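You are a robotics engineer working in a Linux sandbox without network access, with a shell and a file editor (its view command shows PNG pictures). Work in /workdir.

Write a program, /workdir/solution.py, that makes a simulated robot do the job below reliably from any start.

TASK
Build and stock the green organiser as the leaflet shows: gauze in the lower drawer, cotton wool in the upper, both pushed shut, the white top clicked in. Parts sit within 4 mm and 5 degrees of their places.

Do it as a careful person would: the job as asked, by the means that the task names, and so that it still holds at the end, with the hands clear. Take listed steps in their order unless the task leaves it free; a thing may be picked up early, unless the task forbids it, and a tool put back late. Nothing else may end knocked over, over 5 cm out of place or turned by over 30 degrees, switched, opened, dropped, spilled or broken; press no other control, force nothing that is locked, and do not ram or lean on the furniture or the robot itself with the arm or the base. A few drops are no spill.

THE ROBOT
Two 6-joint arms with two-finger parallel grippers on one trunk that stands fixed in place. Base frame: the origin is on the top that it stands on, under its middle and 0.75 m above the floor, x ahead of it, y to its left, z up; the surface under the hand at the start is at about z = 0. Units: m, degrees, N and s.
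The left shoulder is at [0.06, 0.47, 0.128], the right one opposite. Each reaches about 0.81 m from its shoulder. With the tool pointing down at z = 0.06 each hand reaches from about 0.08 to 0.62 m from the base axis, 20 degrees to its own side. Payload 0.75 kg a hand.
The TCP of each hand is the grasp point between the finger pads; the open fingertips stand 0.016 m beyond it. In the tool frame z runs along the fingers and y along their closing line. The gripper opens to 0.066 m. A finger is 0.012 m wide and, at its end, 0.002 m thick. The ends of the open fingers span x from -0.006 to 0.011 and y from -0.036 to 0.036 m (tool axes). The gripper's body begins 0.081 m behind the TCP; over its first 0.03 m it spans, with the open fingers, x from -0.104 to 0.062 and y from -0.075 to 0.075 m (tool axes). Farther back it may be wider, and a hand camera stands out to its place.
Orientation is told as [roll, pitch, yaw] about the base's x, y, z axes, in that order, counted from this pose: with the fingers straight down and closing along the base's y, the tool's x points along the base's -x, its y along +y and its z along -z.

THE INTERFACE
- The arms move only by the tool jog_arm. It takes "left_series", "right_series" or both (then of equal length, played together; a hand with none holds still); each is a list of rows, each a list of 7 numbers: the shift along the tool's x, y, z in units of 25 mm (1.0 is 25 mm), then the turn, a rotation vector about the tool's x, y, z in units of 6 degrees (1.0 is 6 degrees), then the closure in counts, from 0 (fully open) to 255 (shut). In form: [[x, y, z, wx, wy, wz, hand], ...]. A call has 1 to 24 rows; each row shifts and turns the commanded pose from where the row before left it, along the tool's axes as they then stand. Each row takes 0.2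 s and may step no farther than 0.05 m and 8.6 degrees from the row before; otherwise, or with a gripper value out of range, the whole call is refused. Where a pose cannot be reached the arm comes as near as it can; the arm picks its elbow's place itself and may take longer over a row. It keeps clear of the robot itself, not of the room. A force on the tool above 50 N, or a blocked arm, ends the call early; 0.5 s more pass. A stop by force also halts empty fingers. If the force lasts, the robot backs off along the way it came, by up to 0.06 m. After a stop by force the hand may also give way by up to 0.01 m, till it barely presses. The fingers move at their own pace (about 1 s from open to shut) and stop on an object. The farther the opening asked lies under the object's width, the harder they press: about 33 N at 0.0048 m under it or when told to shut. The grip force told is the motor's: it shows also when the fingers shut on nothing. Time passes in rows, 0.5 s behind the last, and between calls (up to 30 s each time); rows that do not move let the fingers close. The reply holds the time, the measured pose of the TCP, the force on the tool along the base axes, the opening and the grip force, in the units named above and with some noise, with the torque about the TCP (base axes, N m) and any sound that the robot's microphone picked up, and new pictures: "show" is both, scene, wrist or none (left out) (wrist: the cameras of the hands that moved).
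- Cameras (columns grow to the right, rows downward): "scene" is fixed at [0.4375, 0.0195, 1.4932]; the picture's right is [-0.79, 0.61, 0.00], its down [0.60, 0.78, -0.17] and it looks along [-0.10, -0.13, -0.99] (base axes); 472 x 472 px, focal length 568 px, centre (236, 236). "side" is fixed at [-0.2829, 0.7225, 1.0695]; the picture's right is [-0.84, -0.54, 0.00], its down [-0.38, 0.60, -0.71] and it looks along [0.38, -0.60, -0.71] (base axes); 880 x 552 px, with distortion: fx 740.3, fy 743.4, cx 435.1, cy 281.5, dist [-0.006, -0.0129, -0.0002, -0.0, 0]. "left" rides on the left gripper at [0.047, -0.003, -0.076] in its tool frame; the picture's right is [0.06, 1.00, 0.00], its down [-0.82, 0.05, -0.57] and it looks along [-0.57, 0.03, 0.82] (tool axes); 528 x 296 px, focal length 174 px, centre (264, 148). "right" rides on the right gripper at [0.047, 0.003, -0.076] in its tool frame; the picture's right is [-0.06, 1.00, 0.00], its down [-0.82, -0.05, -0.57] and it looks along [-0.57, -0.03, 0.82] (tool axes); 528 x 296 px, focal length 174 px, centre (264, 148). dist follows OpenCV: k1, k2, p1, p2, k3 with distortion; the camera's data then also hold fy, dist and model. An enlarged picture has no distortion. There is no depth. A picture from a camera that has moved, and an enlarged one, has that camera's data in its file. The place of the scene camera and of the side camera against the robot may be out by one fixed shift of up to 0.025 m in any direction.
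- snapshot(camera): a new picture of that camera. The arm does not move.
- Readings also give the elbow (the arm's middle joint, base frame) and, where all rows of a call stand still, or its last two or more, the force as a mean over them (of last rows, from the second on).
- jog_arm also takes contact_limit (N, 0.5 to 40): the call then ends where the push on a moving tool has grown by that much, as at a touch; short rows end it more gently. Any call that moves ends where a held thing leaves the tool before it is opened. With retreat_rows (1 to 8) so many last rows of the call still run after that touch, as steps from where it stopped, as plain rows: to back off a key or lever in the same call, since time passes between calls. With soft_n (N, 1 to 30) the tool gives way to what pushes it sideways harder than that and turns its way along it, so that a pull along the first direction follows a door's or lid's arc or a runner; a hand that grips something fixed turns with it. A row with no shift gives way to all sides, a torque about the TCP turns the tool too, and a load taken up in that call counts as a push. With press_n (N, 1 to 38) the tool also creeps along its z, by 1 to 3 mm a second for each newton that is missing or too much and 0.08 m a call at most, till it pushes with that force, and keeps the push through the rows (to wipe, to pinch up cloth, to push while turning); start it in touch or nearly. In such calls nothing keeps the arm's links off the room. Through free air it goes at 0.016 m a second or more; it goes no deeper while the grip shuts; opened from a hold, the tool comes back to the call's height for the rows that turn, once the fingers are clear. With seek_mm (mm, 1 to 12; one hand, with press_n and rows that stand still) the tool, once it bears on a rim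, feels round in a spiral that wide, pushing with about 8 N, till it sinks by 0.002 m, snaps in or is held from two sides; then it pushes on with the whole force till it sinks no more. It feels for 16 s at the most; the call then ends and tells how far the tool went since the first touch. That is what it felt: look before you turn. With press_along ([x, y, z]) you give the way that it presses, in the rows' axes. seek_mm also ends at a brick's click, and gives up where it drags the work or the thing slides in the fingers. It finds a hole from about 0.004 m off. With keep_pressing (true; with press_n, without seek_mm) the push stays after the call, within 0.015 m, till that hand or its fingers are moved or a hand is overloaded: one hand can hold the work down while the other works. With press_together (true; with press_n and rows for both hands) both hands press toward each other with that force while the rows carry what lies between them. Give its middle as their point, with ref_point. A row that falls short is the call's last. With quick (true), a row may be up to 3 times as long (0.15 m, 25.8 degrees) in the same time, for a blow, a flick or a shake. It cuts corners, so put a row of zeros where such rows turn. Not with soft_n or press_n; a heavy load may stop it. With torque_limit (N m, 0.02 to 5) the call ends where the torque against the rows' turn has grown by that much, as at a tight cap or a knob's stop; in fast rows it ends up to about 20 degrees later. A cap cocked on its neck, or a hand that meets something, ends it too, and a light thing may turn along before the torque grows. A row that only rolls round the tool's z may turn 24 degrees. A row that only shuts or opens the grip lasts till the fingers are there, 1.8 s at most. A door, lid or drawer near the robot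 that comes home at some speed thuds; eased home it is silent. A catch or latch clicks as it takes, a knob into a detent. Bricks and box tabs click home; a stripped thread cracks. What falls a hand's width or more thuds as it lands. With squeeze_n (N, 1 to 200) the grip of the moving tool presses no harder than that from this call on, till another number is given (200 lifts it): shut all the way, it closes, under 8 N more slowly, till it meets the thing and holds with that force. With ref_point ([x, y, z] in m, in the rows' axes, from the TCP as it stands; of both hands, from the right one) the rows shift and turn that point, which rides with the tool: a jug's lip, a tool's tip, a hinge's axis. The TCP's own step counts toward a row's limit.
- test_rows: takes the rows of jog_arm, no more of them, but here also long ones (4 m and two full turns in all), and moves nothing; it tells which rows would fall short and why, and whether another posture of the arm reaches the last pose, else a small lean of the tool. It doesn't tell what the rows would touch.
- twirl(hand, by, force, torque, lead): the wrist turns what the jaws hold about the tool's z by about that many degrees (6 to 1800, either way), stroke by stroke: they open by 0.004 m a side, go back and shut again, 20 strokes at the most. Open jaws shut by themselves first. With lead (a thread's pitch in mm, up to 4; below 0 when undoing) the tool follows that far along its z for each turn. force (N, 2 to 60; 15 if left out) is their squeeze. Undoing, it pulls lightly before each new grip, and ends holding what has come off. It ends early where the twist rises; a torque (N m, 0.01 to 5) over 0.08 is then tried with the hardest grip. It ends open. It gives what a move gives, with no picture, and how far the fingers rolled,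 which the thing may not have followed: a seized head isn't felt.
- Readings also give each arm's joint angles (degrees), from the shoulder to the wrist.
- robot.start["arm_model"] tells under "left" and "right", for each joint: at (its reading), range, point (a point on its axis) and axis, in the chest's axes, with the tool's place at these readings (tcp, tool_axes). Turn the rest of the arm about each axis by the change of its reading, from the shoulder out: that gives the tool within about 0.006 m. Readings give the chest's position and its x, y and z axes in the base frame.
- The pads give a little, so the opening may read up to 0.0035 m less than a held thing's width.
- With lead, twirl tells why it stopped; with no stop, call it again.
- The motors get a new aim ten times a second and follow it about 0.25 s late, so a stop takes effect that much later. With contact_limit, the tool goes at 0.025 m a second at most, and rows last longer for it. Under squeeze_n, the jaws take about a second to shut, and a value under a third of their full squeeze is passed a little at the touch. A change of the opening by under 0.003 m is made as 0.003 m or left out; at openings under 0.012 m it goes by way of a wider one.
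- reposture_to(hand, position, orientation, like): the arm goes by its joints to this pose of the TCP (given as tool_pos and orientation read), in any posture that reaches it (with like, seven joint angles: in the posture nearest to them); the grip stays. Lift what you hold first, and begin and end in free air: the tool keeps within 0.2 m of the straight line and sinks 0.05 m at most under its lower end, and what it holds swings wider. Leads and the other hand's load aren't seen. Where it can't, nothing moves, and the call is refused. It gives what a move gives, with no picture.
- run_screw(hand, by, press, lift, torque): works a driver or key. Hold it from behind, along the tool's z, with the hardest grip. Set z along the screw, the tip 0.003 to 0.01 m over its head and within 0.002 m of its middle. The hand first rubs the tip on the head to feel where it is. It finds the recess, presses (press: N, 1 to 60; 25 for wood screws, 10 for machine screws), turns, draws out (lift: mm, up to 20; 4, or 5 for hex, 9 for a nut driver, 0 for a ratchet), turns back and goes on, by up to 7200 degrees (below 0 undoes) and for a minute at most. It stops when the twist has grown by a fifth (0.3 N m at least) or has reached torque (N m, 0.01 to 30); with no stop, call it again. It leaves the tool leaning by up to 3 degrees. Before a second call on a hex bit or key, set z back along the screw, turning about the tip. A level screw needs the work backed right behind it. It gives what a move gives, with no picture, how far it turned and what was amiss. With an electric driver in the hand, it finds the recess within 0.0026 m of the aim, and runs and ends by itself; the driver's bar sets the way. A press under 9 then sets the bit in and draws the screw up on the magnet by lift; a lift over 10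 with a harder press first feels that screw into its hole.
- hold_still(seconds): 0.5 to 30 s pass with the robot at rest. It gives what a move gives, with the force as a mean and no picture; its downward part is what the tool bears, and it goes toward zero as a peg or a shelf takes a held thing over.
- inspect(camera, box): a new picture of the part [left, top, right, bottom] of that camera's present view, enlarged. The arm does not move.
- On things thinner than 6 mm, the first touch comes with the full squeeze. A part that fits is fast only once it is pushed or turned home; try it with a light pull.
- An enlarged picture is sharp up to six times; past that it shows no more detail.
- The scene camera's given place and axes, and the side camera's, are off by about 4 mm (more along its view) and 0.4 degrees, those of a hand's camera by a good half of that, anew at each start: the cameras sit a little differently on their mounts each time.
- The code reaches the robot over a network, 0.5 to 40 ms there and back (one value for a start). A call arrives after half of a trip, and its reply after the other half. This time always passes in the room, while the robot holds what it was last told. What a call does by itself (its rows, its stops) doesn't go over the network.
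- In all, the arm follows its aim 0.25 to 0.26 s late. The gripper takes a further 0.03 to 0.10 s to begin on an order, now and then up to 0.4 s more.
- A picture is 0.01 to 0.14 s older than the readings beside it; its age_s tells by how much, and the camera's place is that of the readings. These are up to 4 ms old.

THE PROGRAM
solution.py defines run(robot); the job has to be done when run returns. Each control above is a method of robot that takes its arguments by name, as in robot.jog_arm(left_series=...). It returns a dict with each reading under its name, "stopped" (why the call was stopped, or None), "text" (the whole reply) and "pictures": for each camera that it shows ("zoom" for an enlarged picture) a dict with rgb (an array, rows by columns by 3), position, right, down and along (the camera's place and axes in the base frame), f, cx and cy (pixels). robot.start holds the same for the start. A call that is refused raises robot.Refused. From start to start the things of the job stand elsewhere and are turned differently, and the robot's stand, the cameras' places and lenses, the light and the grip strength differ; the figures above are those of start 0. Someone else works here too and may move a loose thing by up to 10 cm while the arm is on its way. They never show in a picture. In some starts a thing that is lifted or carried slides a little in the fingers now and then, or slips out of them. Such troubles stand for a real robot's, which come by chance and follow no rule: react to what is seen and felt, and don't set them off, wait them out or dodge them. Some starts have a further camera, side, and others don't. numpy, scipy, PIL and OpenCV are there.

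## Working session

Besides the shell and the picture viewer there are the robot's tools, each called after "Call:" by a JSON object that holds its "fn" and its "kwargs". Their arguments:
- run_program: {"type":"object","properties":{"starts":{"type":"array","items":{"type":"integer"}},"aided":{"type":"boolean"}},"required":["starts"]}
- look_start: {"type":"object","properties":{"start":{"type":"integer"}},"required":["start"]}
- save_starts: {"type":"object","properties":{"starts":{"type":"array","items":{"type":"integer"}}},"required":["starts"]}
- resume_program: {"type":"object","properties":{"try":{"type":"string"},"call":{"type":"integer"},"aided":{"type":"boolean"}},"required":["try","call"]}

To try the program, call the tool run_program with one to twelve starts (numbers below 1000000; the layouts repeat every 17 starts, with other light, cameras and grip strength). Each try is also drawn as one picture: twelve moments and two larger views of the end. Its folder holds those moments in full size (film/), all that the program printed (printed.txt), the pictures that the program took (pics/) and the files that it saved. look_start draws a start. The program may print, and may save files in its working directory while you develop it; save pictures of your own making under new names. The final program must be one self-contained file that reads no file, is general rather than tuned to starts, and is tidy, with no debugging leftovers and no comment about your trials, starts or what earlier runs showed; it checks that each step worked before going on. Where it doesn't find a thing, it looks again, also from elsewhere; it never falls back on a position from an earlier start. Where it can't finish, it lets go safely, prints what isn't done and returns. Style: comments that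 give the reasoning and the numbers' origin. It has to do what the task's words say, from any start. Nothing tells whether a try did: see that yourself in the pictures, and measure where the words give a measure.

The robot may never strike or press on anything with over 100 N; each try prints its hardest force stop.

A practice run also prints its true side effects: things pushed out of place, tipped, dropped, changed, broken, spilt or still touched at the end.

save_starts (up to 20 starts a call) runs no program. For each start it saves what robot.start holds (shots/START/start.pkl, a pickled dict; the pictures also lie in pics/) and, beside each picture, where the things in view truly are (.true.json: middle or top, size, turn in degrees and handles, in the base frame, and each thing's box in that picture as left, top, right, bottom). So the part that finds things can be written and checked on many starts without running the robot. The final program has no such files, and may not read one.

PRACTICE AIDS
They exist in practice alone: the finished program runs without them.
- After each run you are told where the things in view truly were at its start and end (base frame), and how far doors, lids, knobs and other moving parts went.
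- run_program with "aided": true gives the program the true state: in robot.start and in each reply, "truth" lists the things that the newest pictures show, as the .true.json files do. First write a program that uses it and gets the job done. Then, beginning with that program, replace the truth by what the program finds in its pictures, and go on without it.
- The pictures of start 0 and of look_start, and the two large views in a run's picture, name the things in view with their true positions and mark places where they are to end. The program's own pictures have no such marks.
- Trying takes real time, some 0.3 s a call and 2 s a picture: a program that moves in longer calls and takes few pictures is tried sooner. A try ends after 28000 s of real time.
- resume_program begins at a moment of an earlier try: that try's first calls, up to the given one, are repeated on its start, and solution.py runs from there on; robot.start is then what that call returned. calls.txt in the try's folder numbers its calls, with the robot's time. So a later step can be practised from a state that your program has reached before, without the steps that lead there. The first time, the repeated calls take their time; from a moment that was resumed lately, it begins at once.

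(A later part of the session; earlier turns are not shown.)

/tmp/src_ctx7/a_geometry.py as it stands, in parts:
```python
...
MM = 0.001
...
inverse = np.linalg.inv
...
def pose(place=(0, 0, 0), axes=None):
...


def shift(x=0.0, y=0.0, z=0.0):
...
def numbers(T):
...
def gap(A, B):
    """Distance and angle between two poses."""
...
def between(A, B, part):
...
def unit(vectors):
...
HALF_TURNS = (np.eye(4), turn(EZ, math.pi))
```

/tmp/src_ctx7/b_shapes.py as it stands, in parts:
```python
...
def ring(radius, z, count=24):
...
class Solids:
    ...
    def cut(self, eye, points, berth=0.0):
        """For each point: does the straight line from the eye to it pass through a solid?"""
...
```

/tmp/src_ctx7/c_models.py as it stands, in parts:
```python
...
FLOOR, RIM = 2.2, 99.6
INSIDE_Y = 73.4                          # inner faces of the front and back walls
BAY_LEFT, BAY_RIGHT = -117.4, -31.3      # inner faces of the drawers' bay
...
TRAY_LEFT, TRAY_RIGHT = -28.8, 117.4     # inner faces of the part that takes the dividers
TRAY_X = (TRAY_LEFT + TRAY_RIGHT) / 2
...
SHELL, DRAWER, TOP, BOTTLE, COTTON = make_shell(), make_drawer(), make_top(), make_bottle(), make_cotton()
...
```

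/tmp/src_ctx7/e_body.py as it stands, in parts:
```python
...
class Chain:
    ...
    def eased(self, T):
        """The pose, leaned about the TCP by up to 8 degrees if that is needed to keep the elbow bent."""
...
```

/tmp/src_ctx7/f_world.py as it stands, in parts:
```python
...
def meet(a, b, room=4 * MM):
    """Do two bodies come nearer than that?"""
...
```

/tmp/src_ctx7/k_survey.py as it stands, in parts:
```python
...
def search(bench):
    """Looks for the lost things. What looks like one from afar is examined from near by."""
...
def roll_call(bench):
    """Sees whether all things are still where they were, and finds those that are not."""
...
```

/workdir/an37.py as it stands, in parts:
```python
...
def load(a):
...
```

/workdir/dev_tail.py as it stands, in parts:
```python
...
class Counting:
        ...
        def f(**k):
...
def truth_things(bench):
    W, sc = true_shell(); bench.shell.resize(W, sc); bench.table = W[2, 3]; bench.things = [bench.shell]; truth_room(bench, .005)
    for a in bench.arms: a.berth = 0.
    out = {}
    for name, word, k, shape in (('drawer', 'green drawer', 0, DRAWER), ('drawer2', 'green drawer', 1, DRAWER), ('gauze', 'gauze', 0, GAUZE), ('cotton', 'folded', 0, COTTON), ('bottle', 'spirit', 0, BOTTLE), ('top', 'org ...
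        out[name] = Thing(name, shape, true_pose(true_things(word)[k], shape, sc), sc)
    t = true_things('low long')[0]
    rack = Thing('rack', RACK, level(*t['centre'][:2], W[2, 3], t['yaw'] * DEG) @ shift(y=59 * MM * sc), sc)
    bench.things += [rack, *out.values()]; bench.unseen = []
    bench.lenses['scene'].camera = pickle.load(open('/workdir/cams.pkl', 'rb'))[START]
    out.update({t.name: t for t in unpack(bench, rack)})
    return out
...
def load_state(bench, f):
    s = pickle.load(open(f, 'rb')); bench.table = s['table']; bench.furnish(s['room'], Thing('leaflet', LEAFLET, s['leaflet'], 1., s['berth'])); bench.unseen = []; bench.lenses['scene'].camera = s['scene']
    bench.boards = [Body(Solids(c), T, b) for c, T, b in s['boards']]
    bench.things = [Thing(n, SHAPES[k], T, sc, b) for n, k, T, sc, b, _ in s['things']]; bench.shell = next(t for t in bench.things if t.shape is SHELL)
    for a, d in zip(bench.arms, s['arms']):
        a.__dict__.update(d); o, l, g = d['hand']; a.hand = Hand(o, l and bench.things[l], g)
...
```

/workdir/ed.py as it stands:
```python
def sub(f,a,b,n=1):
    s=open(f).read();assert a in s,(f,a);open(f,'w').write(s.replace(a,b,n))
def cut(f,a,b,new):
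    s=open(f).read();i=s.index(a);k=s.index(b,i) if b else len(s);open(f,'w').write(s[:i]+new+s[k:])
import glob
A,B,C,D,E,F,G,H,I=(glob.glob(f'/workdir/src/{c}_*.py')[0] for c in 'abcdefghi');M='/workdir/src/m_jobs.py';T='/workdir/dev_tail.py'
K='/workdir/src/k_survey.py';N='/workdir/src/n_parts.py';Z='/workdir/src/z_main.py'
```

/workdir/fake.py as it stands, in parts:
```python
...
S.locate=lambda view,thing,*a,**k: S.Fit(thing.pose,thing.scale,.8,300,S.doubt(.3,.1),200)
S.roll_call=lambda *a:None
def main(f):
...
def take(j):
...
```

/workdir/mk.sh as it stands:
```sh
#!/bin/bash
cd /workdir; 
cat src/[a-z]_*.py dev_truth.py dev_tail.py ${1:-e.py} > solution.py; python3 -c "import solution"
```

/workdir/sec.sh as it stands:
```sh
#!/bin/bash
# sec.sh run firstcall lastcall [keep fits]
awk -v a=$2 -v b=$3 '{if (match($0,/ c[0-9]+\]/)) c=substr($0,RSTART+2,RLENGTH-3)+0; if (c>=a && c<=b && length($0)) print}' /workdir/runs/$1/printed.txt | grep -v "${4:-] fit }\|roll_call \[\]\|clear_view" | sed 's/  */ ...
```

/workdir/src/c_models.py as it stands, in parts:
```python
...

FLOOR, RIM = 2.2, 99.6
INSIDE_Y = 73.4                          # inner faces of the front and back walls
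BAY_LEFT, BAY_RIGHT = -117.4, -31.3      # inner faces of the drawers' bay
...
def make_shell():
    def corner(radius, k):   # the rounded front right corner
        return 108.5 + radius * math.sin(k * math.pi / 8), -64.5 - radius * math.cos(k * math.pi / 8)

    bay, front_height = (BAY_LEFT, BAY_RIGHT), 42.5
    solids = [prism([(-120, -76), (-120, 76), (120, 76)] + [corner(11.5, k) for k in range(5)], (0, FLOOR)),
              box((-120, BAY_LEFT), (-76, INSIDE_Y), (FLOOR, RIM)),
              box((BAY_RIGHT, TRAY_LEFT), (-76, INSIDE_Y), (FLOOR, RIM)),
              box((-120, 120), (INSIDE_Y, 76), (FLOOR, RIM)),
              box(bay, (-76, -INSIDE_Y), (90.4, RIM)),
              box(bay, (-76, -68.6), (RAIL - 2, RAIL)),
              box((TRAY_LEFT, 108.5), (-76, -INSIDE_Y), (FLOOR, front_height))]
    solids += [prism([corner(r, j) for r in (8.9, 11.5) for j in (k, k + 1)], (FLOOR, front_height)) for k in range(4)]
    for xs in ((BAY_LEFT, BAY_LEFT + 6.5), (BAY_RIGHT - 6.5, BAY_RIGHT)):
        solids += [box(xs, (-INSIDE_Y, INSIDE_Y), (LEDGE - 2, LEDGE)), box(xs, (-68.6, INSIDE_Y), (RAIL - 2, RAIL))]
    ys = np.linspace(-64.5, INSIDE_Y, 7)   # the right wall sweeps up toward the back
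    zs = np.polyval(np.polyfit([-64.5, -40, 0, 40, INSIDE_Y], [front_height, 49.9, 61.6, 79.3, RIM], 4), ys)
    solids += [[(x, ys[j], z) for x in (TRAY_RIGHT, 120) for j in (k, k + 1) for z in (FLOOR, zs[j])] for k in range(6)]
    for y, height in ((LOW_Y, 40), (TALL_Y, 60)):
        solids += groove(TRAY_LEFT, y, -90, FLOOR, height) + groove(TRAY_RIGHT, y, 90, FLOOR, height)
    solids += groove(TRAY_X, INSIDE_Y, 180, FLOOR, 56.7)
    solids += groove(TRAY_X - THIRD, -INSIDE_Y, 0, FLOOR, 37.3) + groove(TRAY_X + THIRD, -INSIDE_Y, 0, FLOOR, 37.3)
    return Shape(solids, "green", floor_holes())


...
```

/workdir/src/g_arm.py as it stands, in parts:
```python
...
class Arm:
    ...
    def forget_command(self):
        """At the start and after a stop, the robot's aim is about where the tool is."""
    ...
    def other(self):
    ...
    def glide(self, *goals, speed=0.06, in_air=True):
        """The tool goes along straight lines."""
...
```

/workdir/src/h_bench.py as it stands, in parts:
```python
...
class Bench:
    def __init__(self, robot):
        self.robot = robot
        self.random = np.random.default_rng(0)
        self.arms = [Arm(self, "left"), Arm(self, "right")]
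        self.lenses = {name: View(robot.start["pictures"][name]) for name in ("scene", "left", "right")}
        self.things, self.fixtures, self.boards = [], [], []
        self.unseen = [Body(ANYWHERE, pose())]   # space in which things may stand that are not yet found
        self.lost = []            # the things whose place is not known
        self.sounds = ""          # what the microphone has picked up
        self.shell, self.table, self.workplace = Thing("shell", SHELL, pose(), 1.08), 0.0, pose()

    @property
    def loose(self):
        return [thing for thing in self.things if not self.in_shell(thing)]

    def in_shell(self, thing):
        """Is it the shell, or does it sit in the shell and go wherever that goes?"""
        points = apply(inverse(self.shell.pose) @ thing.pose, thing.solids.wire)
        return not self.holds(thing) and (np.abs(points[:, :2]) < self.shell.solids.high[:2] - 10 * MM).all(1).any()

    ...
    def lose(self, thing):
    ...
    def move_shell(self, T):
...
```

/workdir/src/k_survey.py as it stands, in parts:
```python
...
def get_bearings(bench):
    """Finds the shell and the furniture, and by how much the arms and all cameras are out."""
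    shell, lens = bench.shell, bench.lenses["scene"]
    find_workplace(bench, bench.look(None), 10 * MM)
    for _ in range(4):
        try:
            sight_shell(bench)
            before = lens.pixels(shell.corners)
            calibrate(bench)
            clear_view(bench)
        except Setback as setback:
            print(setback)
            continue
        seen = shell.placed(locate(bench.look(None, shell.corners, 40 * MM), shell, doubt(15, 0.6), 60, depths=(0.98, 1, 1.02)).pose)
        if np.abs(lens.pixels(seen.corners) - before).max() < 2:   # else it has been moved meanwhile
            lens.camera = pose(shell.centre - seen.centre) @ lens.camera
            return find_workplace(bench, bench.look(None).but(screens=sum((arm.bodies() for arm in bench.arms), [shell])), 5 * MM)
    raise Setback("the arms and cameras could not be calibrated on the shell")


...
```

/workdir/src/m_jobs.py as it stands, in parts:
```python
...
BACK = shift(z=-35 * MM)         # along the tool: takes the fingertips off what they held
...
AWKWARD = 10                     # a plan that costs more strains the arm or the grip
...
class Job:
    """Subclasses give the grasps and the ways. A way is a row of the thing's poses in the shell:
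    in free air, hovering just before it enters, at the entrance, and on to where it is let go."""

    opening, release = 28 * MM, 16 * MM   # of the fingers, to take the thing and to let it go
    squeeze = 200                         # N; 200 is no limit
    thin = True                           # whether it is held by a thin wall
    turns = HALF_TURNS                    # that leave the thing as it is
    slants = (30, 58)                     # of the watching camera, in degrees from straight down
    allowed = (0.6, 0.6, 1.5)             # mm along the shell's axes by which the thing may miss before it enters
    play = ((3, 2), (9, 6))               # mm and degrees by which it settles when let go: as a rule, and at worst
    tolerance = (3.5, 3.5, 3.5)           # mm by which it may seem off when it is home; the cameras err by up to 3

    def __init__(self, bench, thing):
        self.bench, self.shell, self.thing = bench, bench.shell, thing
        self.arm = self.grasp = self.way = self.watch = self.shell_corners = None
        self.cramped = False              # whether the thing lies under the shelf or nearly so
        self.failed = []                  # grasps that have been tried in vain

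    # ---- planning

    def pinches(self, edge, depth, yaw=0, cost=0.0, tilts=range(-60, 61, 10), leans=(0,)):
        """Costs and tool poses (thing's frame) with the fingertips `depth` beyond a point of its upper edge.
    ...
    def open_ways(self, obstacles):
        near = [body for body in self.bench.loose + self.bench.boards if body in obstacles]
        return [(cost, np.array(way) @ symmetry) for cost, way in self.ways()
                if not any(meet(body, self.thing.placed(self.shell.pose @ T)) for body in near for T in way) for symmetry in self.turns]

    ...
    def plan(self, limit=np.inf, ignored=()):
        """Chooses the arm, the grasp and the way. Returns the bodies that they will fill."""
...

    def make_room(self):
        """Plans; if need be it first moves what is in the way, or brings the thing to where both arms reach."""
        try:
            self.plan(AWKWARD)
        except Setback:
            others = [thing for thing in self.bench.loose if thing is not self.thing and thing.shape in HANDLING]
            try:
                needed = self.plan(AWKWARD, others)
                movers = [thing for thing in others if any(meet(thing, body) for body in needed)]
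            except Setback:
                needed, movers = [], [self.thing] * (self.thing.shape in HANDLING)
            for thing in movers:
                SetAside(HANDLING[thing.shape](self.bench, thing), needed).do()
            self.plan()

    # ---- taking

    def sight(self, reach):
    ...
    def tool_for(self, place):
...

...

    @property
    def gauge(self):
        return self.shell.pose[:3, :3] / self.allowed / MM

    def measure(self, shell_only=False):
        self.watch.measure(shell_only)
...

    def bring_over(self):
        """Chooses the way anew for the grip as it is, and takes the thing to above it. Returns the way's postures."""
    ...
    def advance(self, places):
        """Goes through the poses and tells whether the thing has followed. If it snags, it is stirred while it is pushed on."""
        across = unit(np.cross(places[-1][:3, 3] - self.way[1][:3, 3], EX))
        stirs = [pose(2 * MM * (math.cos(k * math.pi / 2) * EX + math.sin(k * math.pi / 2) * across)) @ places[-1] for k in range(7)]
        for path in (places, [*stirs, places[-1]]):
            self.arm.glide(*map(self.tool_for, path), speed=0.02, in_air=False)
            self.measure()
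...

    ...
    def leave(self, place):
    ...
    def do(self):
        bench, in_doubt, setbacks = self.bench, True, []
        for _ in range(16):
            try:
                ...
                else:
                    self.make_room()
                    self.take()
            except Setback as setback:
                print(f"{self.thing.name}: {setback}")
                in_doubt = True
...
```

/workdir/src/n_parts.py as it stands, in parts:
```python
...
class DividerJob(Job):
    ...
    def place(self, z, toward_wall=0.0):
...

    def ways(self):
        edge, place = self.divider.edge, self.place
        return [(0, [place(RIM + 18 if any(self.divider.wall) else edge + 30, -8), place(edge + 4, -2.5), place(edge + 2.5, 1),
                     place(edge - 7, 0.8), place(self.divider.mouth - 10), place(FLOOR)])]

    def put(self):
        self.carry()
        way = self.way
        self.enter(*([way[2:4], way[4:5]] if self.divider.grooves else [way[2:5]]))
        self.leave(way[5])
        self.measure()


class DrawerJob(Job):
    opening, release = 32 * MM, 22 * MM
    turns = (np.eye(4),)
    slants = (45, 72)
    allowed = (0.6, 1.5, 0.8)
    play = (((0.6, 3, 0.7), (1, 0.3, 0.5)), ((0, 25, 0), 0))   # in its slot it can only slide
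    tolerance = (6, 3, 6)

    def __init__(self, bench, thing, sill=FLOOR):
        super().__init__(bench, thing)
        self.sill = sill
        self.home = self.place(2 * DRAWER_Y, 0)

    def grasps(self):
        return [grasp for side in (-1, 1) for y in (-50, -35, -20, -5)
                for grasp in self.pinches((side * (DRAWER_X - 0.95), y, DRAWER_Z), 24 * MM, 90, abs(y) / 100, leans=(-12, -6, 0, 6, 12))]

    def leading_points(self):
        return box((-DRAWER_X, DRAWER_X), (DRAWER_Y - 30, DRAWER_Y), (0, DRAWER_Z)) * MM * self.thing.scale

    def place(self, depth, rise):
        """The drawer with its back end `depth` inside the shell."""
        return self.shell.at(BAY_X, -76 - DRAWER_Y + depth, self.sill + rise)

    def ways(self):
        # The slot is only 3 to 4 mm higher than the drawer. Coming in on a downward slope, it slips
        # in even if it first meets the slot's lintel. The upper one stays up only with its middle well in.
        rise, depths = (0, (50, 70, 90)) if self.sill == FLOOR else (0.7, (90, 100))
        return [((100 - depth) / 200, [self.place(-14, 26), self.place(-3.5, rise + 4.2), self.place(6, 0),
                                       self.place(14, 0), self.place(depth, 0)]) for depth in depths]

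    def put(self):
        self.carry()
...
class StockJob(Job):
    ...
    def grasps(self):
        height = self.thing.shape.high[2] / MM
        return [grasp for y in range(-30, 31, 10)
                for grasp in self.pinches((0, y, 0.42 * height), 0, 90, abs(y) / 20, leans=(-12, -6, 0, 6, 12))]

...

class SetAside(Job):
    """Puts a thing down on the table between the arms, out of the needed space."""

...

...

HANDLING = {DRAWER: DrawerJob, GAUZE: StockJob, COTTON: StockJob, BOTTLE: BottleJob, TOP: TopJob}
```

```bash
cd /workdir && PYTHONPATH=. python3 - <<'E'
from ed import *
sub(M,'''        self.failed = []                  # grasps that have been tried in vain
''','''        self.failed = []                  # grasps that have been tried in vain
        self.errands = 0                  # moves that have been made to prepare this job
''')
sub(M,'''        near = [body for body in self.bench.loose + self.bench.boards if body in obstacles]
''','''        near = [body for body in self.bench.around_shell if body in obstacles]
''')
cut(M,'''    def make_room(self):''','''    # ---- taking''','''    def try_plan(self, limit=np.inf, ignored=()):
        with suppress(Setback):
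            return self.plan(limit, ignored)
        return []

    def prepare(self):
        """Plans, or returns an errand that has to come first: to move what is in the way,
        to bring the thing to where both arms reach it, or to shift the shell."""
        bench, thing = self.bench, self.thing
        if self.try_plan(AWKWARD):
            return None
        others = [other for other in bench.loose if other is not thing and other.shape in HANDLING]
        needed = self.try_plan(AWKWARD, others)
        errands = [SetAside(HANDLING[other.shape](bench, other), needed) for other in others if any(meet(other, body) for body in needed)]
        if not needed and thing.shape in HANDLING and self.open_ways(bench.fixtures + bench.boards):
            errands = [SetAside(self, [])]
        shifts = [ShiftShell(self, [] if needed else others), *(ShiftShell(errand, []) for errand in errands)]
        for errand in errands + shifts if self.errands < 3 else shifts[:1] + errands:
            if errand.try_plan():
                self.errands += 1
                return errand
        self.plan()
        return None

''')
sub(M,'''                else:
                    self.make_room()
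                    self.take()
''','''                elif errand := self.prepare():
                    errand.do()
                else:
                    self.take()
''')
sub(M,"for _ in range(16):","for _ in range(20):")
cut(M,'''        across = unit(np.cross(places[-1]''','''            self.arm.glide(*map(self.tool_for, path)''','''        stirs = [shift(2 * MM * math.cos(k * math.pi / 2), 2 * MM * math.sin(k * math.pi / 2)) @ places[-1] for k in range(7)]
        for path in (places, [*stirs, places[-1]])[:1 + self.stirred]:
''')
sub(M,'''    turns = HALF_TURNS                    # that leave''','''    stirred = True                        # whether it is stirred if it snags
    turns = HALF_TURNS                    # that leave''')
sub(M,'''"""Goes through the poses and tells whether the thing has followed. If it snags, it is stirred while it is pushed on."""''','''"""Goes through the poses and tells whether the thing has followed."""''')
sub(N,'''    turns = (np.eye(4),)
    slants = (45, 72)
''','''    stirred = False                       # it would only push the shell away
    turns = (np.eye(4),)
    slants = (45, 72)
''')
sub(N,'''self.place(-3.5, rise + 4.2), self.place(6, 0),
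                                       self.place(14, 0), self.place(depth, 0)])''','''self.place(-3.5, rise + 4.2), self.place(7, 0.5),
                                       self.place(11, 0), self.place(depth, 0)])''')
sub(N,'''        return [grasp for y in range(-30, 31, 10)
                for grasp in self.pinches((0, y, 0.42 * height), 0, 90, abs(y) / 20, leans=(-12, -6, 0, 6, 12))]''','''        return [grasp for y in range(-30, 31, 10) for part, cost in ((0.42, 0), (0.56, 2))
                for grasp in self.pinches((0, y, part * height), 0, 90, cost + abs(y) / 20, leans=(-12, -6, 0, 6, 12))]''')
cut(N,'class SetAside(Job):','    def ways(self):\n        bench, thing = self.bench, self.thing\n        keep_off','''class Errand(Job):
    """A move that only prepares a job."""

    turns, done = (np.eye(4),), False

    def prepare(self):
        self.plan()

    def is_home(self):
        return self.done


class SetAside(Errand):
    """Puts a job's thing down on the table between the arms, out of the needed space."""

    def __init__(self, job, needed):
        super().__init__(job.bench, job.thing)
        self.grasps, self.opening, self.release, self.squeeze = job.grasps, job.opening, job.opening, job.squeeze
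        self.thin, self.needed = job.thin, needed

''')
cut(N,'''    def make_room(self):''','HANDLING = ','''    def put(self):
        self.bring_over()
        self.arm.glide(self.arm.chain.eased(self.tool_for(self.way[0])), speed=0.1)
        self.leave(self.way[1])
        self.done = True


class ShiftShell(Errand):
    """Drags the shell by a wall, so that a job can be planned once the ignored things are gone."""

    opening = 20 * MM

    def __init__(self, job, ignored):
        super().__init__(job.bench, job.shell)
        self.job, self.ignored, self.start = job, ignored, None

    def grasps(self):
        """By the front wall or else by a tall one, away from the grooves."""
        spots = [(-6, -INSIDE_Y - 1.3, FRONT, 0), (TRAY_X, -INSIDE_Y - 1.3, FRONT, 0), (TRAY_LEFT - 1.25, -2, RIM, 90), (8, INSIDE_Y + 1.3, RIM, 0)]
        return [grasp for x, y, z, yaw in spots for grasp in self.pinches((x, y, z), (7 if yaw else 18) * MM, yaw, (abs(x) + z) / 40)]

    def taking(self, arm, grasp):
        tool = self.shell.pose @ grasp
        return [arm.chain.eased(tool @ BACK), tool, tool]

    def putting(self, arm, grasp, way):
        return self.taking(arm, way[0] @ grasp)

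    def is_clear(self, goal):
        """Does the shell get there without nearing anything that is close to it?"""
        path = np.array([between(self.shell.pose, goal, part) for part in np.linspace(0, 1, 9)])
        gaps = (body.solids.gaps(self.shell.solids, inverse(body.pose) @ path, 5 * MM) for body in self.bench.around_shell)
        return all(gap.min() > min(gap[0], 5 * MM) - 1 * MM for gap in gaps)

    def helps(self, goal):
        here = self.shell.pose
        self.bench.move_shell(goal)
        planned = self.job.try_plan(AWKWARD - 2, self.ignored)   # it will not end just there
        self.bench.move_shell(here)
        return bool(planned)

    @cached_property
    def goals(self):
        """A few places that help, as near as can be to where the shell stood at first."""
        for radius in (0, 25, 40, 70, 100):
            goals = [pose(step * MM) @ self.bench.shell_origin for step in ring(radius, 0, 12 if radius else 1)]
            goals = [goal for goal in goals if gap(goal, self.shell.pose)[0] > 12 * MM and self.is_clear(goal) and self.helps(goal)]
            if goals:
                return goals
        return []

    def ways(self):
        self.start = self.shell.pose
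        return [(20 * np.mean([gap(goal, other)[0] for other in self.goals]), [inverse(self.start) @ goal]) for goal in self.goals]

    def open_ways(self, obstacles):
        return self.ways()

    def put(self):
        bench, shell = self.bench, self.shell
        self.arm.hand.load = None
        self.leave(self.way[0])
        shell.pose = self.start
        bench.move_shell(self.start @ self.way[0])
        shell.haunts, self.done = [shell.pose], True
        bench.lose(shell)
        roll_call(bench)


''')
sub(C,"FLOOR, RIM = 2.2, 99.6\n","FLOOR, FRONT, RIM = 2.2, 42.5, 99.6      # heights of the floor, the front wall and the tall walls\n")
sub(C,"bay, front_height = (BAY_LEFT, BAY_RIGHT), 42.5","bay = BAY_LEFT, BAY_RIGHT")
sub(C,"front_height","FRONT",9)
sub(H,'''    def in_shell(self, thing):''','''    @property
    def around_shell(self):
        return self.fixtures[1:] + self.boards + self.loose

    def in_shell(self, thing):''')
sub(H,'''0.0, pose()

''','''0.0, pose()
        self.shell_origin = None  # its pose when it was first found

''')
sub(K,'''            lens.camera = pose(shell.centre - seen.centre) @ lens.camera
''','''            lens.camera, bench.shell_origin = pose(shell.centre - seen.centre) @ lens.camera, shell.pose
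''')
sub(T,"bench.things = [bench.shell]; truth_room","bench.things = [bench.shell]; bench.shell_origin = W; truth_room")
sub(T,"if t.shape is SHELL)\n","if t.shape is SHELL); bench.shell_origin = bench.shell.pose\n")
sub('fake.py',"S.roll_call=lambda *a:None","def _rc(b): b.things+=b.lost;b.lost=[]\nS.roll_call=_rc")
E
python3 --version; sed -n 74,92p src/b_shapes.py; ./mk.sh; cat > an39.py <<'E'
"""an39.py run,state name: kinematic run of one job from a saved state"""
from an37 import *
b=load(sys.argv[1]);f=b.robot.robot
for a in b.arms: f.T[a.name]=a.read_tool;a.forget_command()
t=next(t for t in b.things if t.name.startswith(sys.argv[2]));j=S.HANDLING[t.shape](b,t)
say=S.say;S.say=lambda *a: say(*a) if a[0] in('plan','do') else None
j.do();print(S.numbers(S.inverse(b.shell_origin)@b.shell.pose)*S.U6)
E
python3 an39.py 024_start117,454 gauze | sed 's/  */ /g' | cut -c1-170
```

```text
Python 3.13.15
            enters = np.maximum.reduceat(np.where(rate < 0, crossing, 0), self.firsts, axis=1)
            leaves = np.minimum.reduceat(np.where(rate > 0, crossing, 1), self.firsts, axis=1)
            hit[hit] = (np.maximum(enters, 0) < np.minimum(leaves, 1)).any(1)
        return hit

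    def gaps(self, other, poses, enough):
        """Distances to other solids at each of their poses in this frame, up to `enough`."""
        gaps = np.full(len(poses), enough)
        bounds = apply_each(poses, other.bounds)
        close = np.flatnonzero(self.near(bounds.min(1), bounds.max(1), enough))
        if len(close):
            for a, b, relative in ((self, other, poses[close]), (other, self, inverse(poses[close]))):
                points = apply_each(relative, b.wire)
                which, index = np.nonzero(a.near(points, points, enough))
                if len(which):
                    np.minimum.at(gaps, close[which], a.distance(points[which, index]))
        return gaps


[ 8s c0] plan StockJob gauze right cost [7.55] at [ 0. 10.28 21.46] z [-0. -0.64 -0.77] x [-0. 0.77 -0.64] end [-74.35 -1.3 78. ] 1.1s
[ 9s c0] plan ShiftShell shell right cost [2.0] at [ -7.05 -83.48 45.52] z [-0.17 0. -0.98] x [ 0.98 0. -0.17] end [ 14.77 -32.6 0. ] 6.9s
[ 10s c0] plan ShiftShell shell right cost [2.0] at [ -7.05 -83.48 45.52] z [-0.17 0. -0.98] x [ 0.98 0. -0.17] end [ 14.77 -32.6 0. ] 0.2s
[ 10s c15] do DONE ShiftShell shell 0.4s
[ 11s c15] plan StockJob gauze right cost [7.55] at [ 0. 10.28 21.46] z [-0. -0.64 -0.77] x [-0. 0.77 -0.64] end [-74.35 -1.3 78. ] 1.2s
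[ 13s c43] do DONE StockJob gauze [0. 0. 0.] 13.2s
[ 16.51 -36.43 0.01 -0. 0. 0. ]
```

```bash
cd /workdir && PYTHONPATH=. python3 -c "
from ed import *
sub(N,'''        self.arm.hand.load = None
        self.leave(self.way[0])''','''        self.leave(self.way[0])''')"; grep "examine gauze" runs/024_start110/printed.txt | cut -c1-120;  W=175 ./sec.sh 024_start103 700 850 | awk '/plan TopJob/{p=1} p' | sed 's/ shell \[.*//' | head -30; grep -B7 "did not shut" runs/024_start135/printed.txt | sed 's/  */ /g' | cut -c1-190
```

```text
[ 188s c62] examine gauze True at [45.   17.2   0.41] err [ 3.  5. -4.] 9.3s
[ 816s c468] examine gauze False at [44.48 17.22  0.74] err  1.4s
[ 832s c476] examine gauze True at [35.8  21.2   0.41] err [-86.  42.  -3.] 6.4s
[ 350s c142] fit 064 tall long divider: match 0.85 sup 151 ev 97 d [-0.13 -0.76 0.55 -0.05 0.01 0.04] sd [0.16 0.17 0.26 0.14 0.15 0.1 ] 0.0s
[ 350s c142] measure [43.83 18.95 1.95 0. -0.03 -0.04] cam [-1.07 -0.5 -1.11 -0.11 0.23 0.23] ERR [ 0.4 0.11 -1.33] yaw -0.0 tilt 0 z [-0.002, 0.072] shell [0.397, -0.082, 0.052] -94.0 2.3s
[ 350s c142] do DONE DividerJob tall long divider [0.57 0.11 0.32] 87.9s
[ 353s c144] roll_call [] 3.3s
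[ 356s c144] plan DividerJob low long divider right cost [0.8] at [ 0.83 0. 45.86] z [ 0.21 0. -0.98] x [0.98 0. 0.21] end [ 44.3 -23. 2.2] 2.4s
[ 379s c151] fit 065 low long divider*: match 0.57 sup 140 ev 53 d [14.48 7.2 -0.41 1.74 0.11 -0.06] sd [0.34 0.17 1.19 0.23 0.57 0.1 ] 0.2s
[ 381s c154] fit 066 low long divider: match 0.46 sup 89 ev 31 d [ 1.05 0.27 1.34 0.66 0.35 -0.03] sd [0.4 0.44 0.79 0.52 0.59 0.12] 0.0s
low long divider: the fingers did not shut on the low long divider alone
```

```bash
cd /workdir && grep -B22 "top does not" runs/024_start103/printed.txt | grep -v "] fit" | sed 's/  */ /g; s/ cam \[[^]]*\]//' | cut -c1-190;  awk '/plan TopJob/{p=1} p' runs/024_start103/printed.txt | grep -v "] fit" | sed 's/  */ /g; s/ cam \[[^]]*\]//; s/ z \[.*//' | cut -c1-130 | head -12; grep -A12 "did not shut" runs/024_start135/printed.txt | sed 's/  */ /g; s/ sd .*//' | cut -c1-150; grep -B2 "] take" runs/024_start135/printed.txt | head -3 | sed 's/  */ /g; s/ sd .*//' ; python3 sf.py 024_start135 65 66
```

```text
[1236s c764] measure [-72.91 -0.29 102.8 0.04 2.95 179.71] ERR [ 0.88 0.36 -2.07] yaw -0.3 tilt 2 z [0.103, 0.126] shell [0.393, -0.068, 0.049] -88.0 3.1s
[1243s c771] measure [ -74.1 -0.12 98.25 -1.42 0.64 -179.28] ERR [-1.24 -0.77 -1.7 ] yaw 0.7 tilt 1 z [0.1, 0.118] shell [0.393, -0.068, 0.049] -88.0 3.8s
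[1250s c776] measure [-74.43 1.74 99.29 0.71 -0.35 179.92] ERR [-0.7 -0.88 -1.64] yaw 0.9 tilt 0 z [0.101, 0.118] shell [0.393, -0.068, 0.049] -88.0 3.2s
[1255s c781] measure [ -75.49 0.5 103.44 -2.43 0.7 -179.34] ERR [-0.56 -0.21 -1.42] yaw 0.6 tilt 1 z [0.104, 0.123] shell [0.393, -0.068, 0.049] -88.0 3.3s
top: the top does not go in
[1113s c671] plan TopJob top right cost [3.85] at [41.77 32.27 23.36]
[1131s c682] take ('width', 0.0015, 30.9) 18.6s
[1151s c688] __init__ [-210.04 14.96 253.04] 5.5s
[1154s c692] measure [-73.98 -3.74 110.08 -0.64 6.46 179.37] ERR [ 0.83 0.14 -2.68] yaw -0.5 tilt 4
[1159s c697] measure [-72.49 1.61 102.15 -0.7 0.02 179.68] ERR [ 1.21 1.02 -3.73] yaw -0.3 tilt 0
[1168s c707] measure [ -76.32 0.17 100.25 -2.36 0.35 -179.15] ERR [-1.41 -0.51 -1.66] yaw 0.8 tilt 1
[1175s c712] measure [-73.85 1.22 98.25 0.33 -0.18 179.88] ERR [-1.12 -0.36 -0.69] yaw 0.9 tilt 0
[1180s c717] measure [ -76.51 0.55 103.58 -1.15 -0.24 -179.12] ERR [-0.71 -0.11 -1.28] yaw 0.9 tilt 1
[1185s c722] measure [-74.89 -0.13 103.11 2.05 0.19 179.94] ERR [-0.98 -0.73 -0.75] yaw -0.1 tilt 1
[1195s c732] measure [-72.57 0.54 99.29 0.81 0.07 179.79] ERR [-0.77 -0.99 -0.63] yaw 0.8 tilt 0
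[1204s c737] measure [-72.94 1.06 98.84 0.01 0.02 179.73] ERR [-1.22 -0.47 -1.1 ] yaw 0.7 tilt 0
[1210s c742] measure [-73.65 1.01 104.15 1.66 0.98 179.48] ERR [-1.79 -0.43 -0.7 ] yaw 0.5 tilt 1
low long divider: the fingers did not shut on the low long divider alone
[ 390s c161] roll_call [] 2.7s
[ 393s c161] plan DividerJob low long divider right cost [3.42] at [-54.14 0. 46.12] z [-0.41 0. -0.91] x [ 0.91 0. -0.41] end [ 44.3 -23. 2.2] 2.8s
[ 405s c167] fit 067 low long divider*: match 0.73 sup 126 ev 62 d [-13.51 -4.08 0.53 -2.05 -0.56 0.11]
[ 406s c169] fit 068 low long divider: match 0.73 sup 158 ev 92 d [-1.66 0.3 -2.03 -0.41 -0.91 -0.03]
[ 412s c175] take ('width', 0.0018, 33.0) 18.6s
[ 448s c183] __init__ [ -0.05 -204.04 252.17] 11.8s
[ 449s c185] fit 069 shell: match 0.78 sup 607 ev 373 d [-0.22 0.4 1.28 0.06 0.12 -0.11]
[ 450s c185] fit 070 shell: match 0.75 sup 130 ev 78 d [-0.13 -0.57 -0.4 0. 0.12 0.31]
[ 451s c187] fit 071 low long divider: match 0.84 sup 232 ev 149 d [-1.55 0.77 -0.01 0.44 1.02 0.46]
[ 451s c187] fit 072 low long divider: match 0.71 sup 70 ev 40 d [ 0.03 -0.42 -0.32 -0.35 0.09 -0.09]
[ 451s c187] measure [ 54.24 -21.05 117.45 -2.47 -0.77 179.98] cam [-0.32 -0.16 -1.49 -0.05 0.07 0.29] ERR [ 0.35 0.57 -1.05] yaw -0.0 tilt 2 z [0.127
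[ 453s c190] fit 073 shell: match 0.76 sup 570 ev 344 d [-0.08 0.17 0.04 -0.02 -0.01 -0.02]
[ 275s c93] fit 038 tall long divider*: match 0.73 sup 147 ev 86 d [ 0.31 -0.36 -2.03 -0.2 -0.3 0.17]
[ 277s c95] fit 039 tall long divider: match 0.73 sup 143 ev 84 d [ 0.06 0.04 -0.34 -0.1 0.09 0.01]
[ 283s c102] take ('width', 0.0021, 32.8) 15.5s
```

View /workdir/v/a.png

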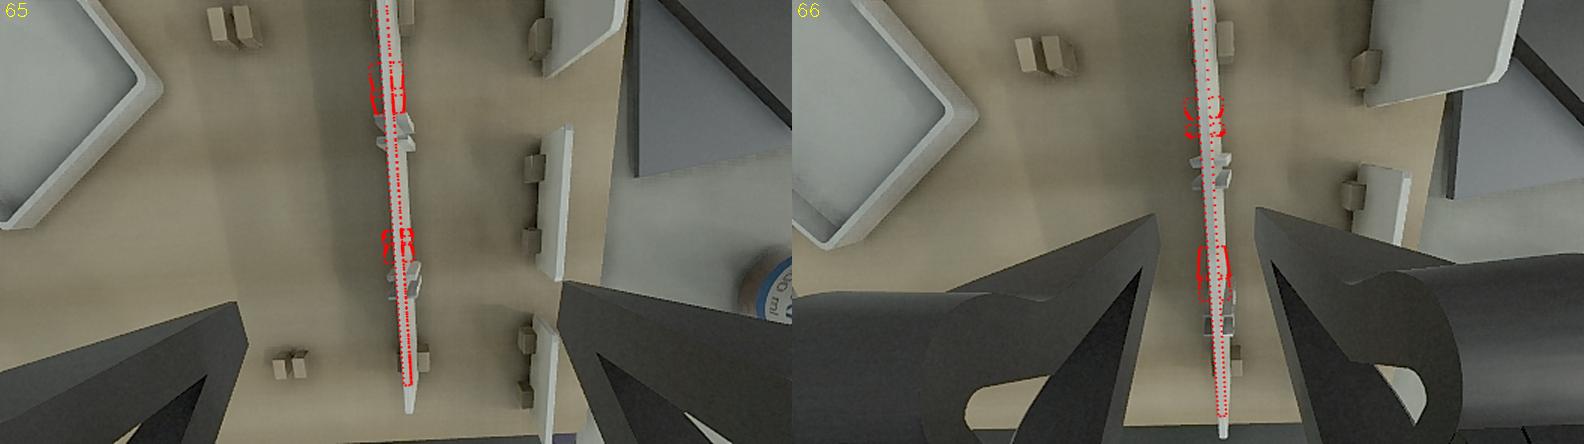

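```bash
cd /workdir && cat > cnt.py <<'E'
"""cnt.py 023 024: measures per job"""
import re,glob,sys
print('             TL LL ls rs ts Ld ga Ud co bo top  (takes if >1)')
for r in sorted(sum((glob.glob(f'/workdir/runs/{p}_*') for p in sys.argv[1:]),[])):
    n=t=0;o=[]
    for l in open(r+'/printed.txt'):
        n+='] measure' in l;t+='] take' in l
        if re.search(r'DONE \w+Job',l): o.append(f'{n:2d}'+"'"*(t-1));n=t=0
    print(r.split('/')[-1],*o)
E
python3 cnt.py 023 024; cat sf.py
```

```text
             TL LL ls rs ts Ld ga Ud co bo top  (takes if >1)
023_start102  5  5 10  5  4  8'  4 14  4  5  6
023_start104  5  5  5  5  9'  7  4  7  4  6'' 22'
023_start109 10  5  5  5  8' 20'  4  7  4 10'  6'
023_start118  6  5  5  5  4  7'  5  7  5  9'
024_start103 10  5  5  5  4  7  3  7  4 11' 23
024_start107 30'  5  5  5  4  7  4  8  4 10''  7
024_start110  6  5 10'  5  4  9  4 13  4 11  7
024_start111  5  5  5  5  4  8  4  7  3  4'  7
024_start117  5  5  5 10'  4  7
024_start135  5  5  5  5  4 15'  4  7  3 14' 11'
"""show fits: sf.py run k1 k2 ... (env S scale, RAW=1 adds plain picture, COLS)"""
exec(open('dev.py').read())
SH=dict(shell=SHELL,rack=RACK,drawer=DRAWER,drawer2=DRAWER,gauze=GAUZE,cotton=COTTON,bottle=BOTTLE,top=TOP,**{d.name:d.shape for d in DIVIDERS})
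SH.update({'cotton wool':COTTON,'lower drawer':DRAWER,'upper drawer':DRAWER,"dividers' board":RACK,'leaflet':LEAFLET,'workplace':WORKPLACE})
if __name__=='__main__':
    ims=[];S=float(os.environ.get('S',1.5))
    for k in map(int,sys.argv[2:]):
        V,name,T,s,cov,a,kw,res=loadfit(sys.argv[1],k)
        for v in V:
            if os.environ.get('RAW'): ims.append(draw(v,[],S,.55))
            ims.append(draw(v,[(SH[name],res,s)]+[(SH[name],T,s)]*bool(os.environ.get('PRIOR')),S,.55));cv2.putText(ims[-1],str(k),(4,16),0,.6,(0,255,255))
    tile(ims,int(os.environ.get('COLS',2)),'v/a.png')
```

```bash
cd /workdir && sed -i "s/t+='\] take' in l/t+='] take (' in l and 1/; s/+\"'\"\*(t-1))/+\"'\"*(t-1))/" cnt.py; grep "\] take\|DONE" runs/024_start135/printed.txt | cut -c1-70 | sed -n 11,30p | tr '\n' ';' | sed 's/  */ /g'; echo; awk '/plan DividerJob/{p=1} /DONE/{p=0} p' runs/024_start107/printed.txt | grep -v "] fit" | sed 's/  */ /g; s/ cam \[[^]]*\]//; s/ z \[[0-9., -]*\] shell/ shell/' | cut -c7-140 | head -36
```

```text
[ 713s c363] take ('width', 0.0552, 6.7) 13.5s;[ 736s c371] do DONE SetAside gauze 43.1s;[ 760s c386] take ('width', 0.0023, 33.5) 21.7s;[ 917s c493] do DONE DrawerJob lower drawer [0.48 0.95 3.53] 229.2s;[ 942s c507] take ('width', 0.0554, 4.9) 18.7s;[1017s c537] do DONE StockJob gauze [0.44 1.13 0.69] 100.3s;[1035s c551] take ('width', 0.0023, 32.8) 14.8s;[1115s c602] do DONE DrawerJob upper drawer [1.13 0.88 3.05] 97.6s;[1134s c616] take ('width', 0.0366, 3.5) 15.7s;[1158s c633] do DONE StockJob cotton wool [1.4 3.58 6.05] 42.7s;[1174s c646] take ('width', 0.0239, 32.9) 13.2s;[1254s c716] take ('width', 0.0239, 33.5) 12.6s;[1301s c760] do DONE BottleJob bottle [3.43 0.78 1.53] 143.8s;[1341s c776] take ('width', 0.0021, 33.3) 28.7s;[1408s c828] take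 ('width', 0.003, 33.4) 15.2s;[1469s c876] do DONE TopJob top [1.2 0.54 1.52] 168.0s;
 c72] plan DividerJob tall long divider right cost [1.25] at [-35.14 0. 63.8 ] z [ 0. 0. -1.] x [-1. 0. 0.] end [44.3 18.9 2.2] 0.9s
 c81] take ('width', 0.0017, 32.5) 13.2s
 c88] __init__ [ 2.37 -156.78 238.32] 15.5s
 c92] measure [ 50.48 21.86 118.88 1.7 -3.38 179.8 ] ERR [-0.41 -0.26 -2.27] yaw -0.1 tilt 2 shell [0.432, -0.032, 0.043] -77.0 3.0s
 c97] measure [ 47.72 18.47 73.76 0.06 0.87 179.93] ERR [-0.28 0.08 -1.87] yaw 0.9 tilt 1 shell [0.432, -0.032, 0.043] -77.0 2.4s
 c104] measure [ 43.76 18.9 60.11 0. 0.69 179.6 ] ERR [-0.27 0.53 -1.98] yaw 0.6 tilt 0 shell [0.432, -0.032, 0.043] -77.0 2.5s
 c109] measure [ 44.31 18.53 45.08 0.04 -1.13 -179.99] ERR [-0.35 -0.26 -2.51] yaw 0.0 tilt 1 shell [0.432, -0.032, 0.043] -78.0 2.3s
 c114] measure [ 44.2 19.09 45.76 -0.03 -0.51 -179.94] ERR [-0.44 0.07 -1.81] yaw 0.1 tilt 0 shell [0.431, -0.032, 0.043] -78.0 2.9s
 c119] measure [ 47.57 21.42 74.71 -0.62 -0.51 -179.46] ERR [-0.29 0.18 -1.89] yaw -0.5 tilt 1 shell [0.431, -0.032, 0.043] -78.0 2.4s
 c123] measure [ 47.54 21.38 74.63 -0.55 -0.54 -179.46] ERR [-0.36 0.15 -1.97] yaw -0.5 tilt 1 shell [0.431, -0.032, 0.043] -78.0 2.3s
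 c132] measure [ 46.83 19.53 76.54 0.22 0.05 -179.88] ERR [-0.75 0.95 -1.99] yaw 0.1 tilt 0 shell [0.432, -0.032, 0.043] -78.0 2.3s
 c140] measure [ 44.21 17.71 58.79 -0.46 1.01 179.8 ] ERR [-0.2 0.79 -2.34] yaw -0.2 tilt 1 shell [0.432, -0.032, 0.043] -78.0 2.5s
 c145] measure [ 44.38 17.53 58.05 -0.3 0.65 179.91] ERR [ 0.04 0.48 -2.1 ] yaw -0.1 tilt 0 shell [0.432, -0.032, 0.043] -78.0 2.7s
 c150] measure [ 46.01 18.66 76.99 0.07 -0.06 -179.99] ERR [-0.35 0.86 -2.53] yaw 0.0 tilt 0 shell [0.432, -0.032, 0.043] -78.0 2.5s
 c154] measure [ 46. 18.58 76.99 -0.18 0.15 179.94] ERR [-0.41 0.81 -2.54] yaw -0.1 tilt 0 shell [0.432, -0.032, 0.043] -78.0 2.5s
 c163] measure [ 47.25 17.78 70.61 -0.49 0.55 179.96] ERR [-0.21 0.34 -2.13] yaw -0.0 tilt 0 shell [0.432, -0.032, 0.043] -78.0 2.3s
 c168] measure [ 46.82 18.53 74.01 0.31 -0.19 -180. ] ERR [-0.59 0.99 -1.61] yaw 0.0 tilt 0 shell [0.432, -0.032, 0.043] -78.0 2.2s
 c173] measure [ 43.79 19.31 69.91 -0.06 -0.39 179.89] ERR [ 0.29 0.74 -1.85] yaw -0.1 tilt 0 shell [0.432, -0.032, 0.043] -78.0 2.6s
 c178] measure [ 44.38 18.28 62.14 0.17 0.38 179.93] ERR [-0.2 -0.81 -1.88] yaw -0.1 tilt 0 shell [0.431, -0.031, 0.043] -78.0 2.6s
 c183] measure [ 44.47 18.47 49.14 -0.24 -0.26 -179.86] ERR [-0.86 0.53 -2.31] yaw 0.1 tilt 0 shell [0.431, -0.031, 0.043] -78.0 2.8s
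 c190] measure [ 43.25 15.01 7.15 -0.93 -2.08 179.38] ERR [-1.79 -5.12 4.28] yaw -0.6 tilt 0 shell [0.431, -0.031, 0.043] -78.0 2.7s
 c190] plan DividerJob tall long divider right cost [1.82] at [-22.32 0. 63.82] z [ 0.1 0. -0.99] x [-0.99 0. -0.1 ] end [44.3 18.9 2.
 c202] take ('width', 0.0017, 32.6) 17.4s
 c205] __init__ [ 11.76 -179.38 230.39] 7.6s
 c209] measure [ 51.01 18.32 108.97 -0.68 0.36 -179.58] ERR [-0. 0.42 -2.48] yaw 0.4 tilt 1 shell [0.431, -0.031, 0.043] -78.0 3.0s
 c214] measure [ 47.81 17.17 72.59 -0.27 1.66 179.62] ERR [ 0.45 0.13 -2.08] yaw -0.4 tilt 1 shell [0.431, -0.031, 0.043] -78.0 2.8s
 c221] measure [ 43.7 18.34 61.71 -0.21 -1.01 -179.96] ERR [-0.68 0.47 -2.32] yaw 0.0 tilt 1 shell [0.431, -0.03, 0.043] -78.0 3.3s
 c226] measure [ 44.63 18.84 46.68 -0.27 -0.66 -179.95] ERR [ 0.3 0.86 -1.86] yaw 0.0 tilt 0 shell [0.431, -0.031, 0.043] -78.0 2.4s
 c231] measure [ 44.4 18.75 46.31 0.06 -0.3 -179.9 ] ERR [ 0.27 -0.17 -2.24] yaw 0.1 tilt 0 shell [0.429, -0.032, 0.043] -79.0 2.5s
 c236] measure [ 46.56 20.06 78.27 -0.31 -0.44 -179.21] ERR [ 0.31 -0.34 -2.2 ] yaw -0.2 tilt 1 shell [0.429, -0.032, 0.043] -79.0 2.8
 c241] measure [ 51.6 17.65 68.53 -6.57 0.93 179.62] ERR [ 0.36 -0.11 -2.36] yaw -0.2 tilt 4 shell [0.429, -0.032, 0.043] -79.0 2.7s
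 c250] measure [ 46.84 17.62 73.85 0.54 -0.07 -179.96] ERR [-0.33 -0.86 -1.77] yaw 0.0 tilt 0 shell [0.429, -0.032, 0.043] -79.0 3.1s
 c257] measure [ 44.83 19.38 64.94 -0.03 -0.49 179.82] ERR [-0.44 -0.61 -1.99] yaw -0.2 tilt 0 shell [0.429, -0.032, 0.043] -79.0 2.9s
 c262] measure [ 44.7 19.74 54.24 -0.28 0.58 -179.93] ERR [-0.46 -0.27 -2.05] yaw 0.1 tilt 1 shell [0.429, -0.032, 0.043] -79.0 2.2s
 c267] measure [ 44.06 18.75 49.57 -0.18 0.46 -179.97] ERR [ 0.02 -0.46 -1.87] yaw 0.0 tilt 0 shell [0.429, -0.032, 0.043] -79.0 2.4s
 c274] measure [ 44.4 19.16 1.84 0.08 -0.12 179.96] ERR [ 0.33 0.1 -1.2 ] yaw -0.0 tilt 0 shell [0.43, -0.032, 0.043] -79.0 2.2s
```

```bash
cd /workdir && cat > job.sh <<'E'
#!/bin/bash
# job.sh run 'pattern of plan line' : measures of that job
awk "/plan $2/{p=1} p; /DONE [A-Za-z]*Job/{p=0}" /workdir/runs/$1/printed.txt | grep -v "${3:-] fit}\|roll_call \[\]\|__init__" | sed 's/  */ /g; s/\[ /[/g; s/ cam \[[^]]*\]//; s/ z \[[0-9., -]*\] shell.*//; s/ sd .*//; s/ at \[.* z / z /; s/ x \[.*//; s/^\[[0-9]*s //; s/measure //' | cut -c1-130
E
chmod +x job.sh; ./job.sh 024_start135 Bottle;  ./job.sh 024_start103 Bottle; ./job.sh 024_start135 TopJob
```

```text
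c635] plan BottleJob bottle right cost [0.81] z [-0. -0.5 -0.87]
c646] take ('width', 0.0239, 32.9) 13.2s
c657] [78.79 41.68 118.89 -1.23 2.41 150.27] ERR [-0.18 0.43 -1.41] yaw -17.7 tilt 2
c662] [80.88 45.62 70.27 -0.02 0.97 149.92] ERR [0.13 1.2 -1.89] yaw -18.1 tilt 1
c671] [80.74 46.99 72.13 0.62 0.81 150.41] ERR [-0.32 0.4 -1.77] yaw -17.6 tilt 1
c680] [74.9 49.08 16.72 5.84 0.34 150.09] ERR [-3.99 1.2 -1.19] yaw -16.9 tilt 1
c685] [81.14 46.71 15.98 0.74 0.2 149.99] ERR [-5.1 0.95 -0.87] yaw -17.0 tilt 4
c689] [81.02 46.75 16.1 0.76 0.16 150.03] ERR [-5.22 0.96 -0.72] yaw -17.0 tilt 4
c697] [80.89 46.85 14.14 0.77 0.14 149.89] ERR [-5.38 1.06 0.03] yaw -16.1 tilt 4
c704] [91.55 47.52 4.6 -2.26 -2.29 151.72] ERR [0.85 1.16 2.09] yaw -13.3 tilt 0
c704] plan BottleJob bottle right cost [1.06] z [-0. -0.26 -0.97]
c716] take ('width', 0.0239, 33.5) 12.6s
c724] [75.23 44.8 120.54 3.68 2.1 150.12] ERR [-2.2 0.5 2.41] yaw -13.9 tilt 0
c730] [88.06 47.54 68.55 -4.94 -1.94 150.47] ERR [0.03 0.64 -2. ] yaw -14.5 tilt 4
c736] [82.26 46.25 74.58 -0.37 0.39 148.96] ERR [-0.56 0.3 -1.96] yaw -15.0 tilt 0
c744] [80.72 46.11 15.94 0.63 0.11 149.18] ERR [0.27 0.94 -1.91] yaw -14.8 tilt 1
c748] [80.82 46.02 15.7 0.64 0.27 148.72] ERR [0.43 0.97 -2.18] yaw -15.3 tilt 1
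c760] [78.58 46.2 1.58 1.77 1.29 149.94] ERR [-0.92 0.74 -1.32] yaw -15.1 tilt 0
c760] do DONE BottleJob bottle [3.43 0.78 1.53] 143.8s
c564] plan BottleJob bottle right cost [2.14] z [-0.75 0.43 -0.5 ]
c576] take ('width', 0.021, 30.7) 15.2s
c587] [81.12 49.79 117.14 1.78 -0.64 -58.88] ERR [-1.57 0.36 0.22] yaw -12.9 tilt 1
c592] [79.87 47.48 75.38 -0.38 -0.53 -60.37] ERR [-3.74 -0.21 2.75] yaw -13.4 tilt 1
c600] [78. 47.57 11.25 -0.75 1.57 -59.15] ERR [-6.75 0.32 5.48] yaw -12.2 tilt 1
c605] [83.04 47.71 11.46 -0.37 0.24 -60.09] ERR [-6.87 0.9 4.72] yaw -12.1 tilt 1
c617] [85.74 48.75 5.56 0.07 0.2 -60.18] ERR [-5.4 0.66 3.72] yaw -12.2 tilt 0
c617] plan BottleJob bottle right cost [1.98] z [-0.13 0.22 -0.97]
c629] take ('width', 0.021, 31.1) 16.2s
c637] [80.45 47.71 119.49 0.18 0.11 -59.33] ERR [-1.9 -0.76 1.63] yaw -12.3 tilt 0
c642] [80.46 45.9 70.82 -0.26 0.1 -60.54] ERR [-0.62 -0.28 0.12] yaw -12.5 tilt 0
c651] [81.37 46.58 74.71 0.08 -0.35 -56.82] ERR [-0.26 -0.66 0.08] yaw -11.8 tilt 0
c656] [79.06 46.23 16.81 -0.3 0.69 -60.17] ERR [-1.59 -1.18 1.16] yaw -12.2 tilt 1
c661] [81.93 47.69 14.6 -0.18 0.29 -60.19] ERR [-1.09 -0.54 0.92] yaw -12.2 tilt 0
c669] [80.45 47.14 3.19 0.06 0.04 -60.12] ERR [-0.9 -1.24 1.3 ] yaw -12.1 tilt 0
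c669] do DONE BottleJob bottle [1.18 0.34 1.03] 143.1s
c762] plan TopJob top right cost [8.89] z [0.1 0.87 -0.49]
c776] take ('width', 0.0021, 33.3) 28.7s
c785] [-71.25 4.82 111.2 -0.68 -2.07 -0.73] ERR [5.02 5.18 -6.7 ] yaw -0.7 tilt 0
c791] [-73.11 0.02 99.23 -0.01 -1.03 0.39] ERR [5.44 4.91 -8.36] yaw -0.6 tilt 1
c800] [-74.05 0.26 101.98 0.45 0.45 0.3 ] ERR [5.6 5.23 -9.23] yaw 0.3 tilt 3
c810] [-74.77 -0.12 92.86 -0.47 -0.06 -0.1 ] ERR [5.68 5.07 -11.64] yaw -0.1 tilt 3
c817] [-79.21 -4.97 98.32 0.66 0.07 0.77] ERR [0.64 -0.64 -2.4 ] yaw 0.8 tilt 0
c817] plan TopJob top left cost [1.28] z [0.73 0. -0.68]
c828] take ('width', 0.003, 33.4) 15.2s
c836] [-74.54 -0.61 118.14 -1.12 -0.09 0.19] ERR [0.6 -1.07 -2.78] yaw 0.2 tilt 1
c841] [-75.29 -0.43 104.5 -0. -0.12 0.06] ERR [0.73 -0.93 -2.34] yaw 0.1 tilt 0
c849] [-74.62 -0.03 94.22 -0.05 -0.34 -0.05] ERR [0.46 -0.59 -3.08] yaw -0.1 tilt 0
c856] [-74.09 -0.1 92.01 -0.01 -0.24 -0. ] ERR [1.09 -0.67 -2.6 ] yaw -0.0 tilt 0
c867] [-75.07 -0.12 92.36 0.14 0.21 0.04] ERR [0.05 -0.72 -2.21] yaw 0.0 tilt 0
c868] reach_for right cost [1.04] z [0.3 0.36 -0.88] width 0.0 17.5s
c871] SOUND heard: snap [('heard', 'snap')]
c876] [-75.06 -0.18 91.19 0.32 0.16 0.27] ERR [-1.07 0.06 -2.54] yaw 0.3 tilt 0
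c876] do DONE TopJob top [1.2 0.54 1.52] 168.0s
```

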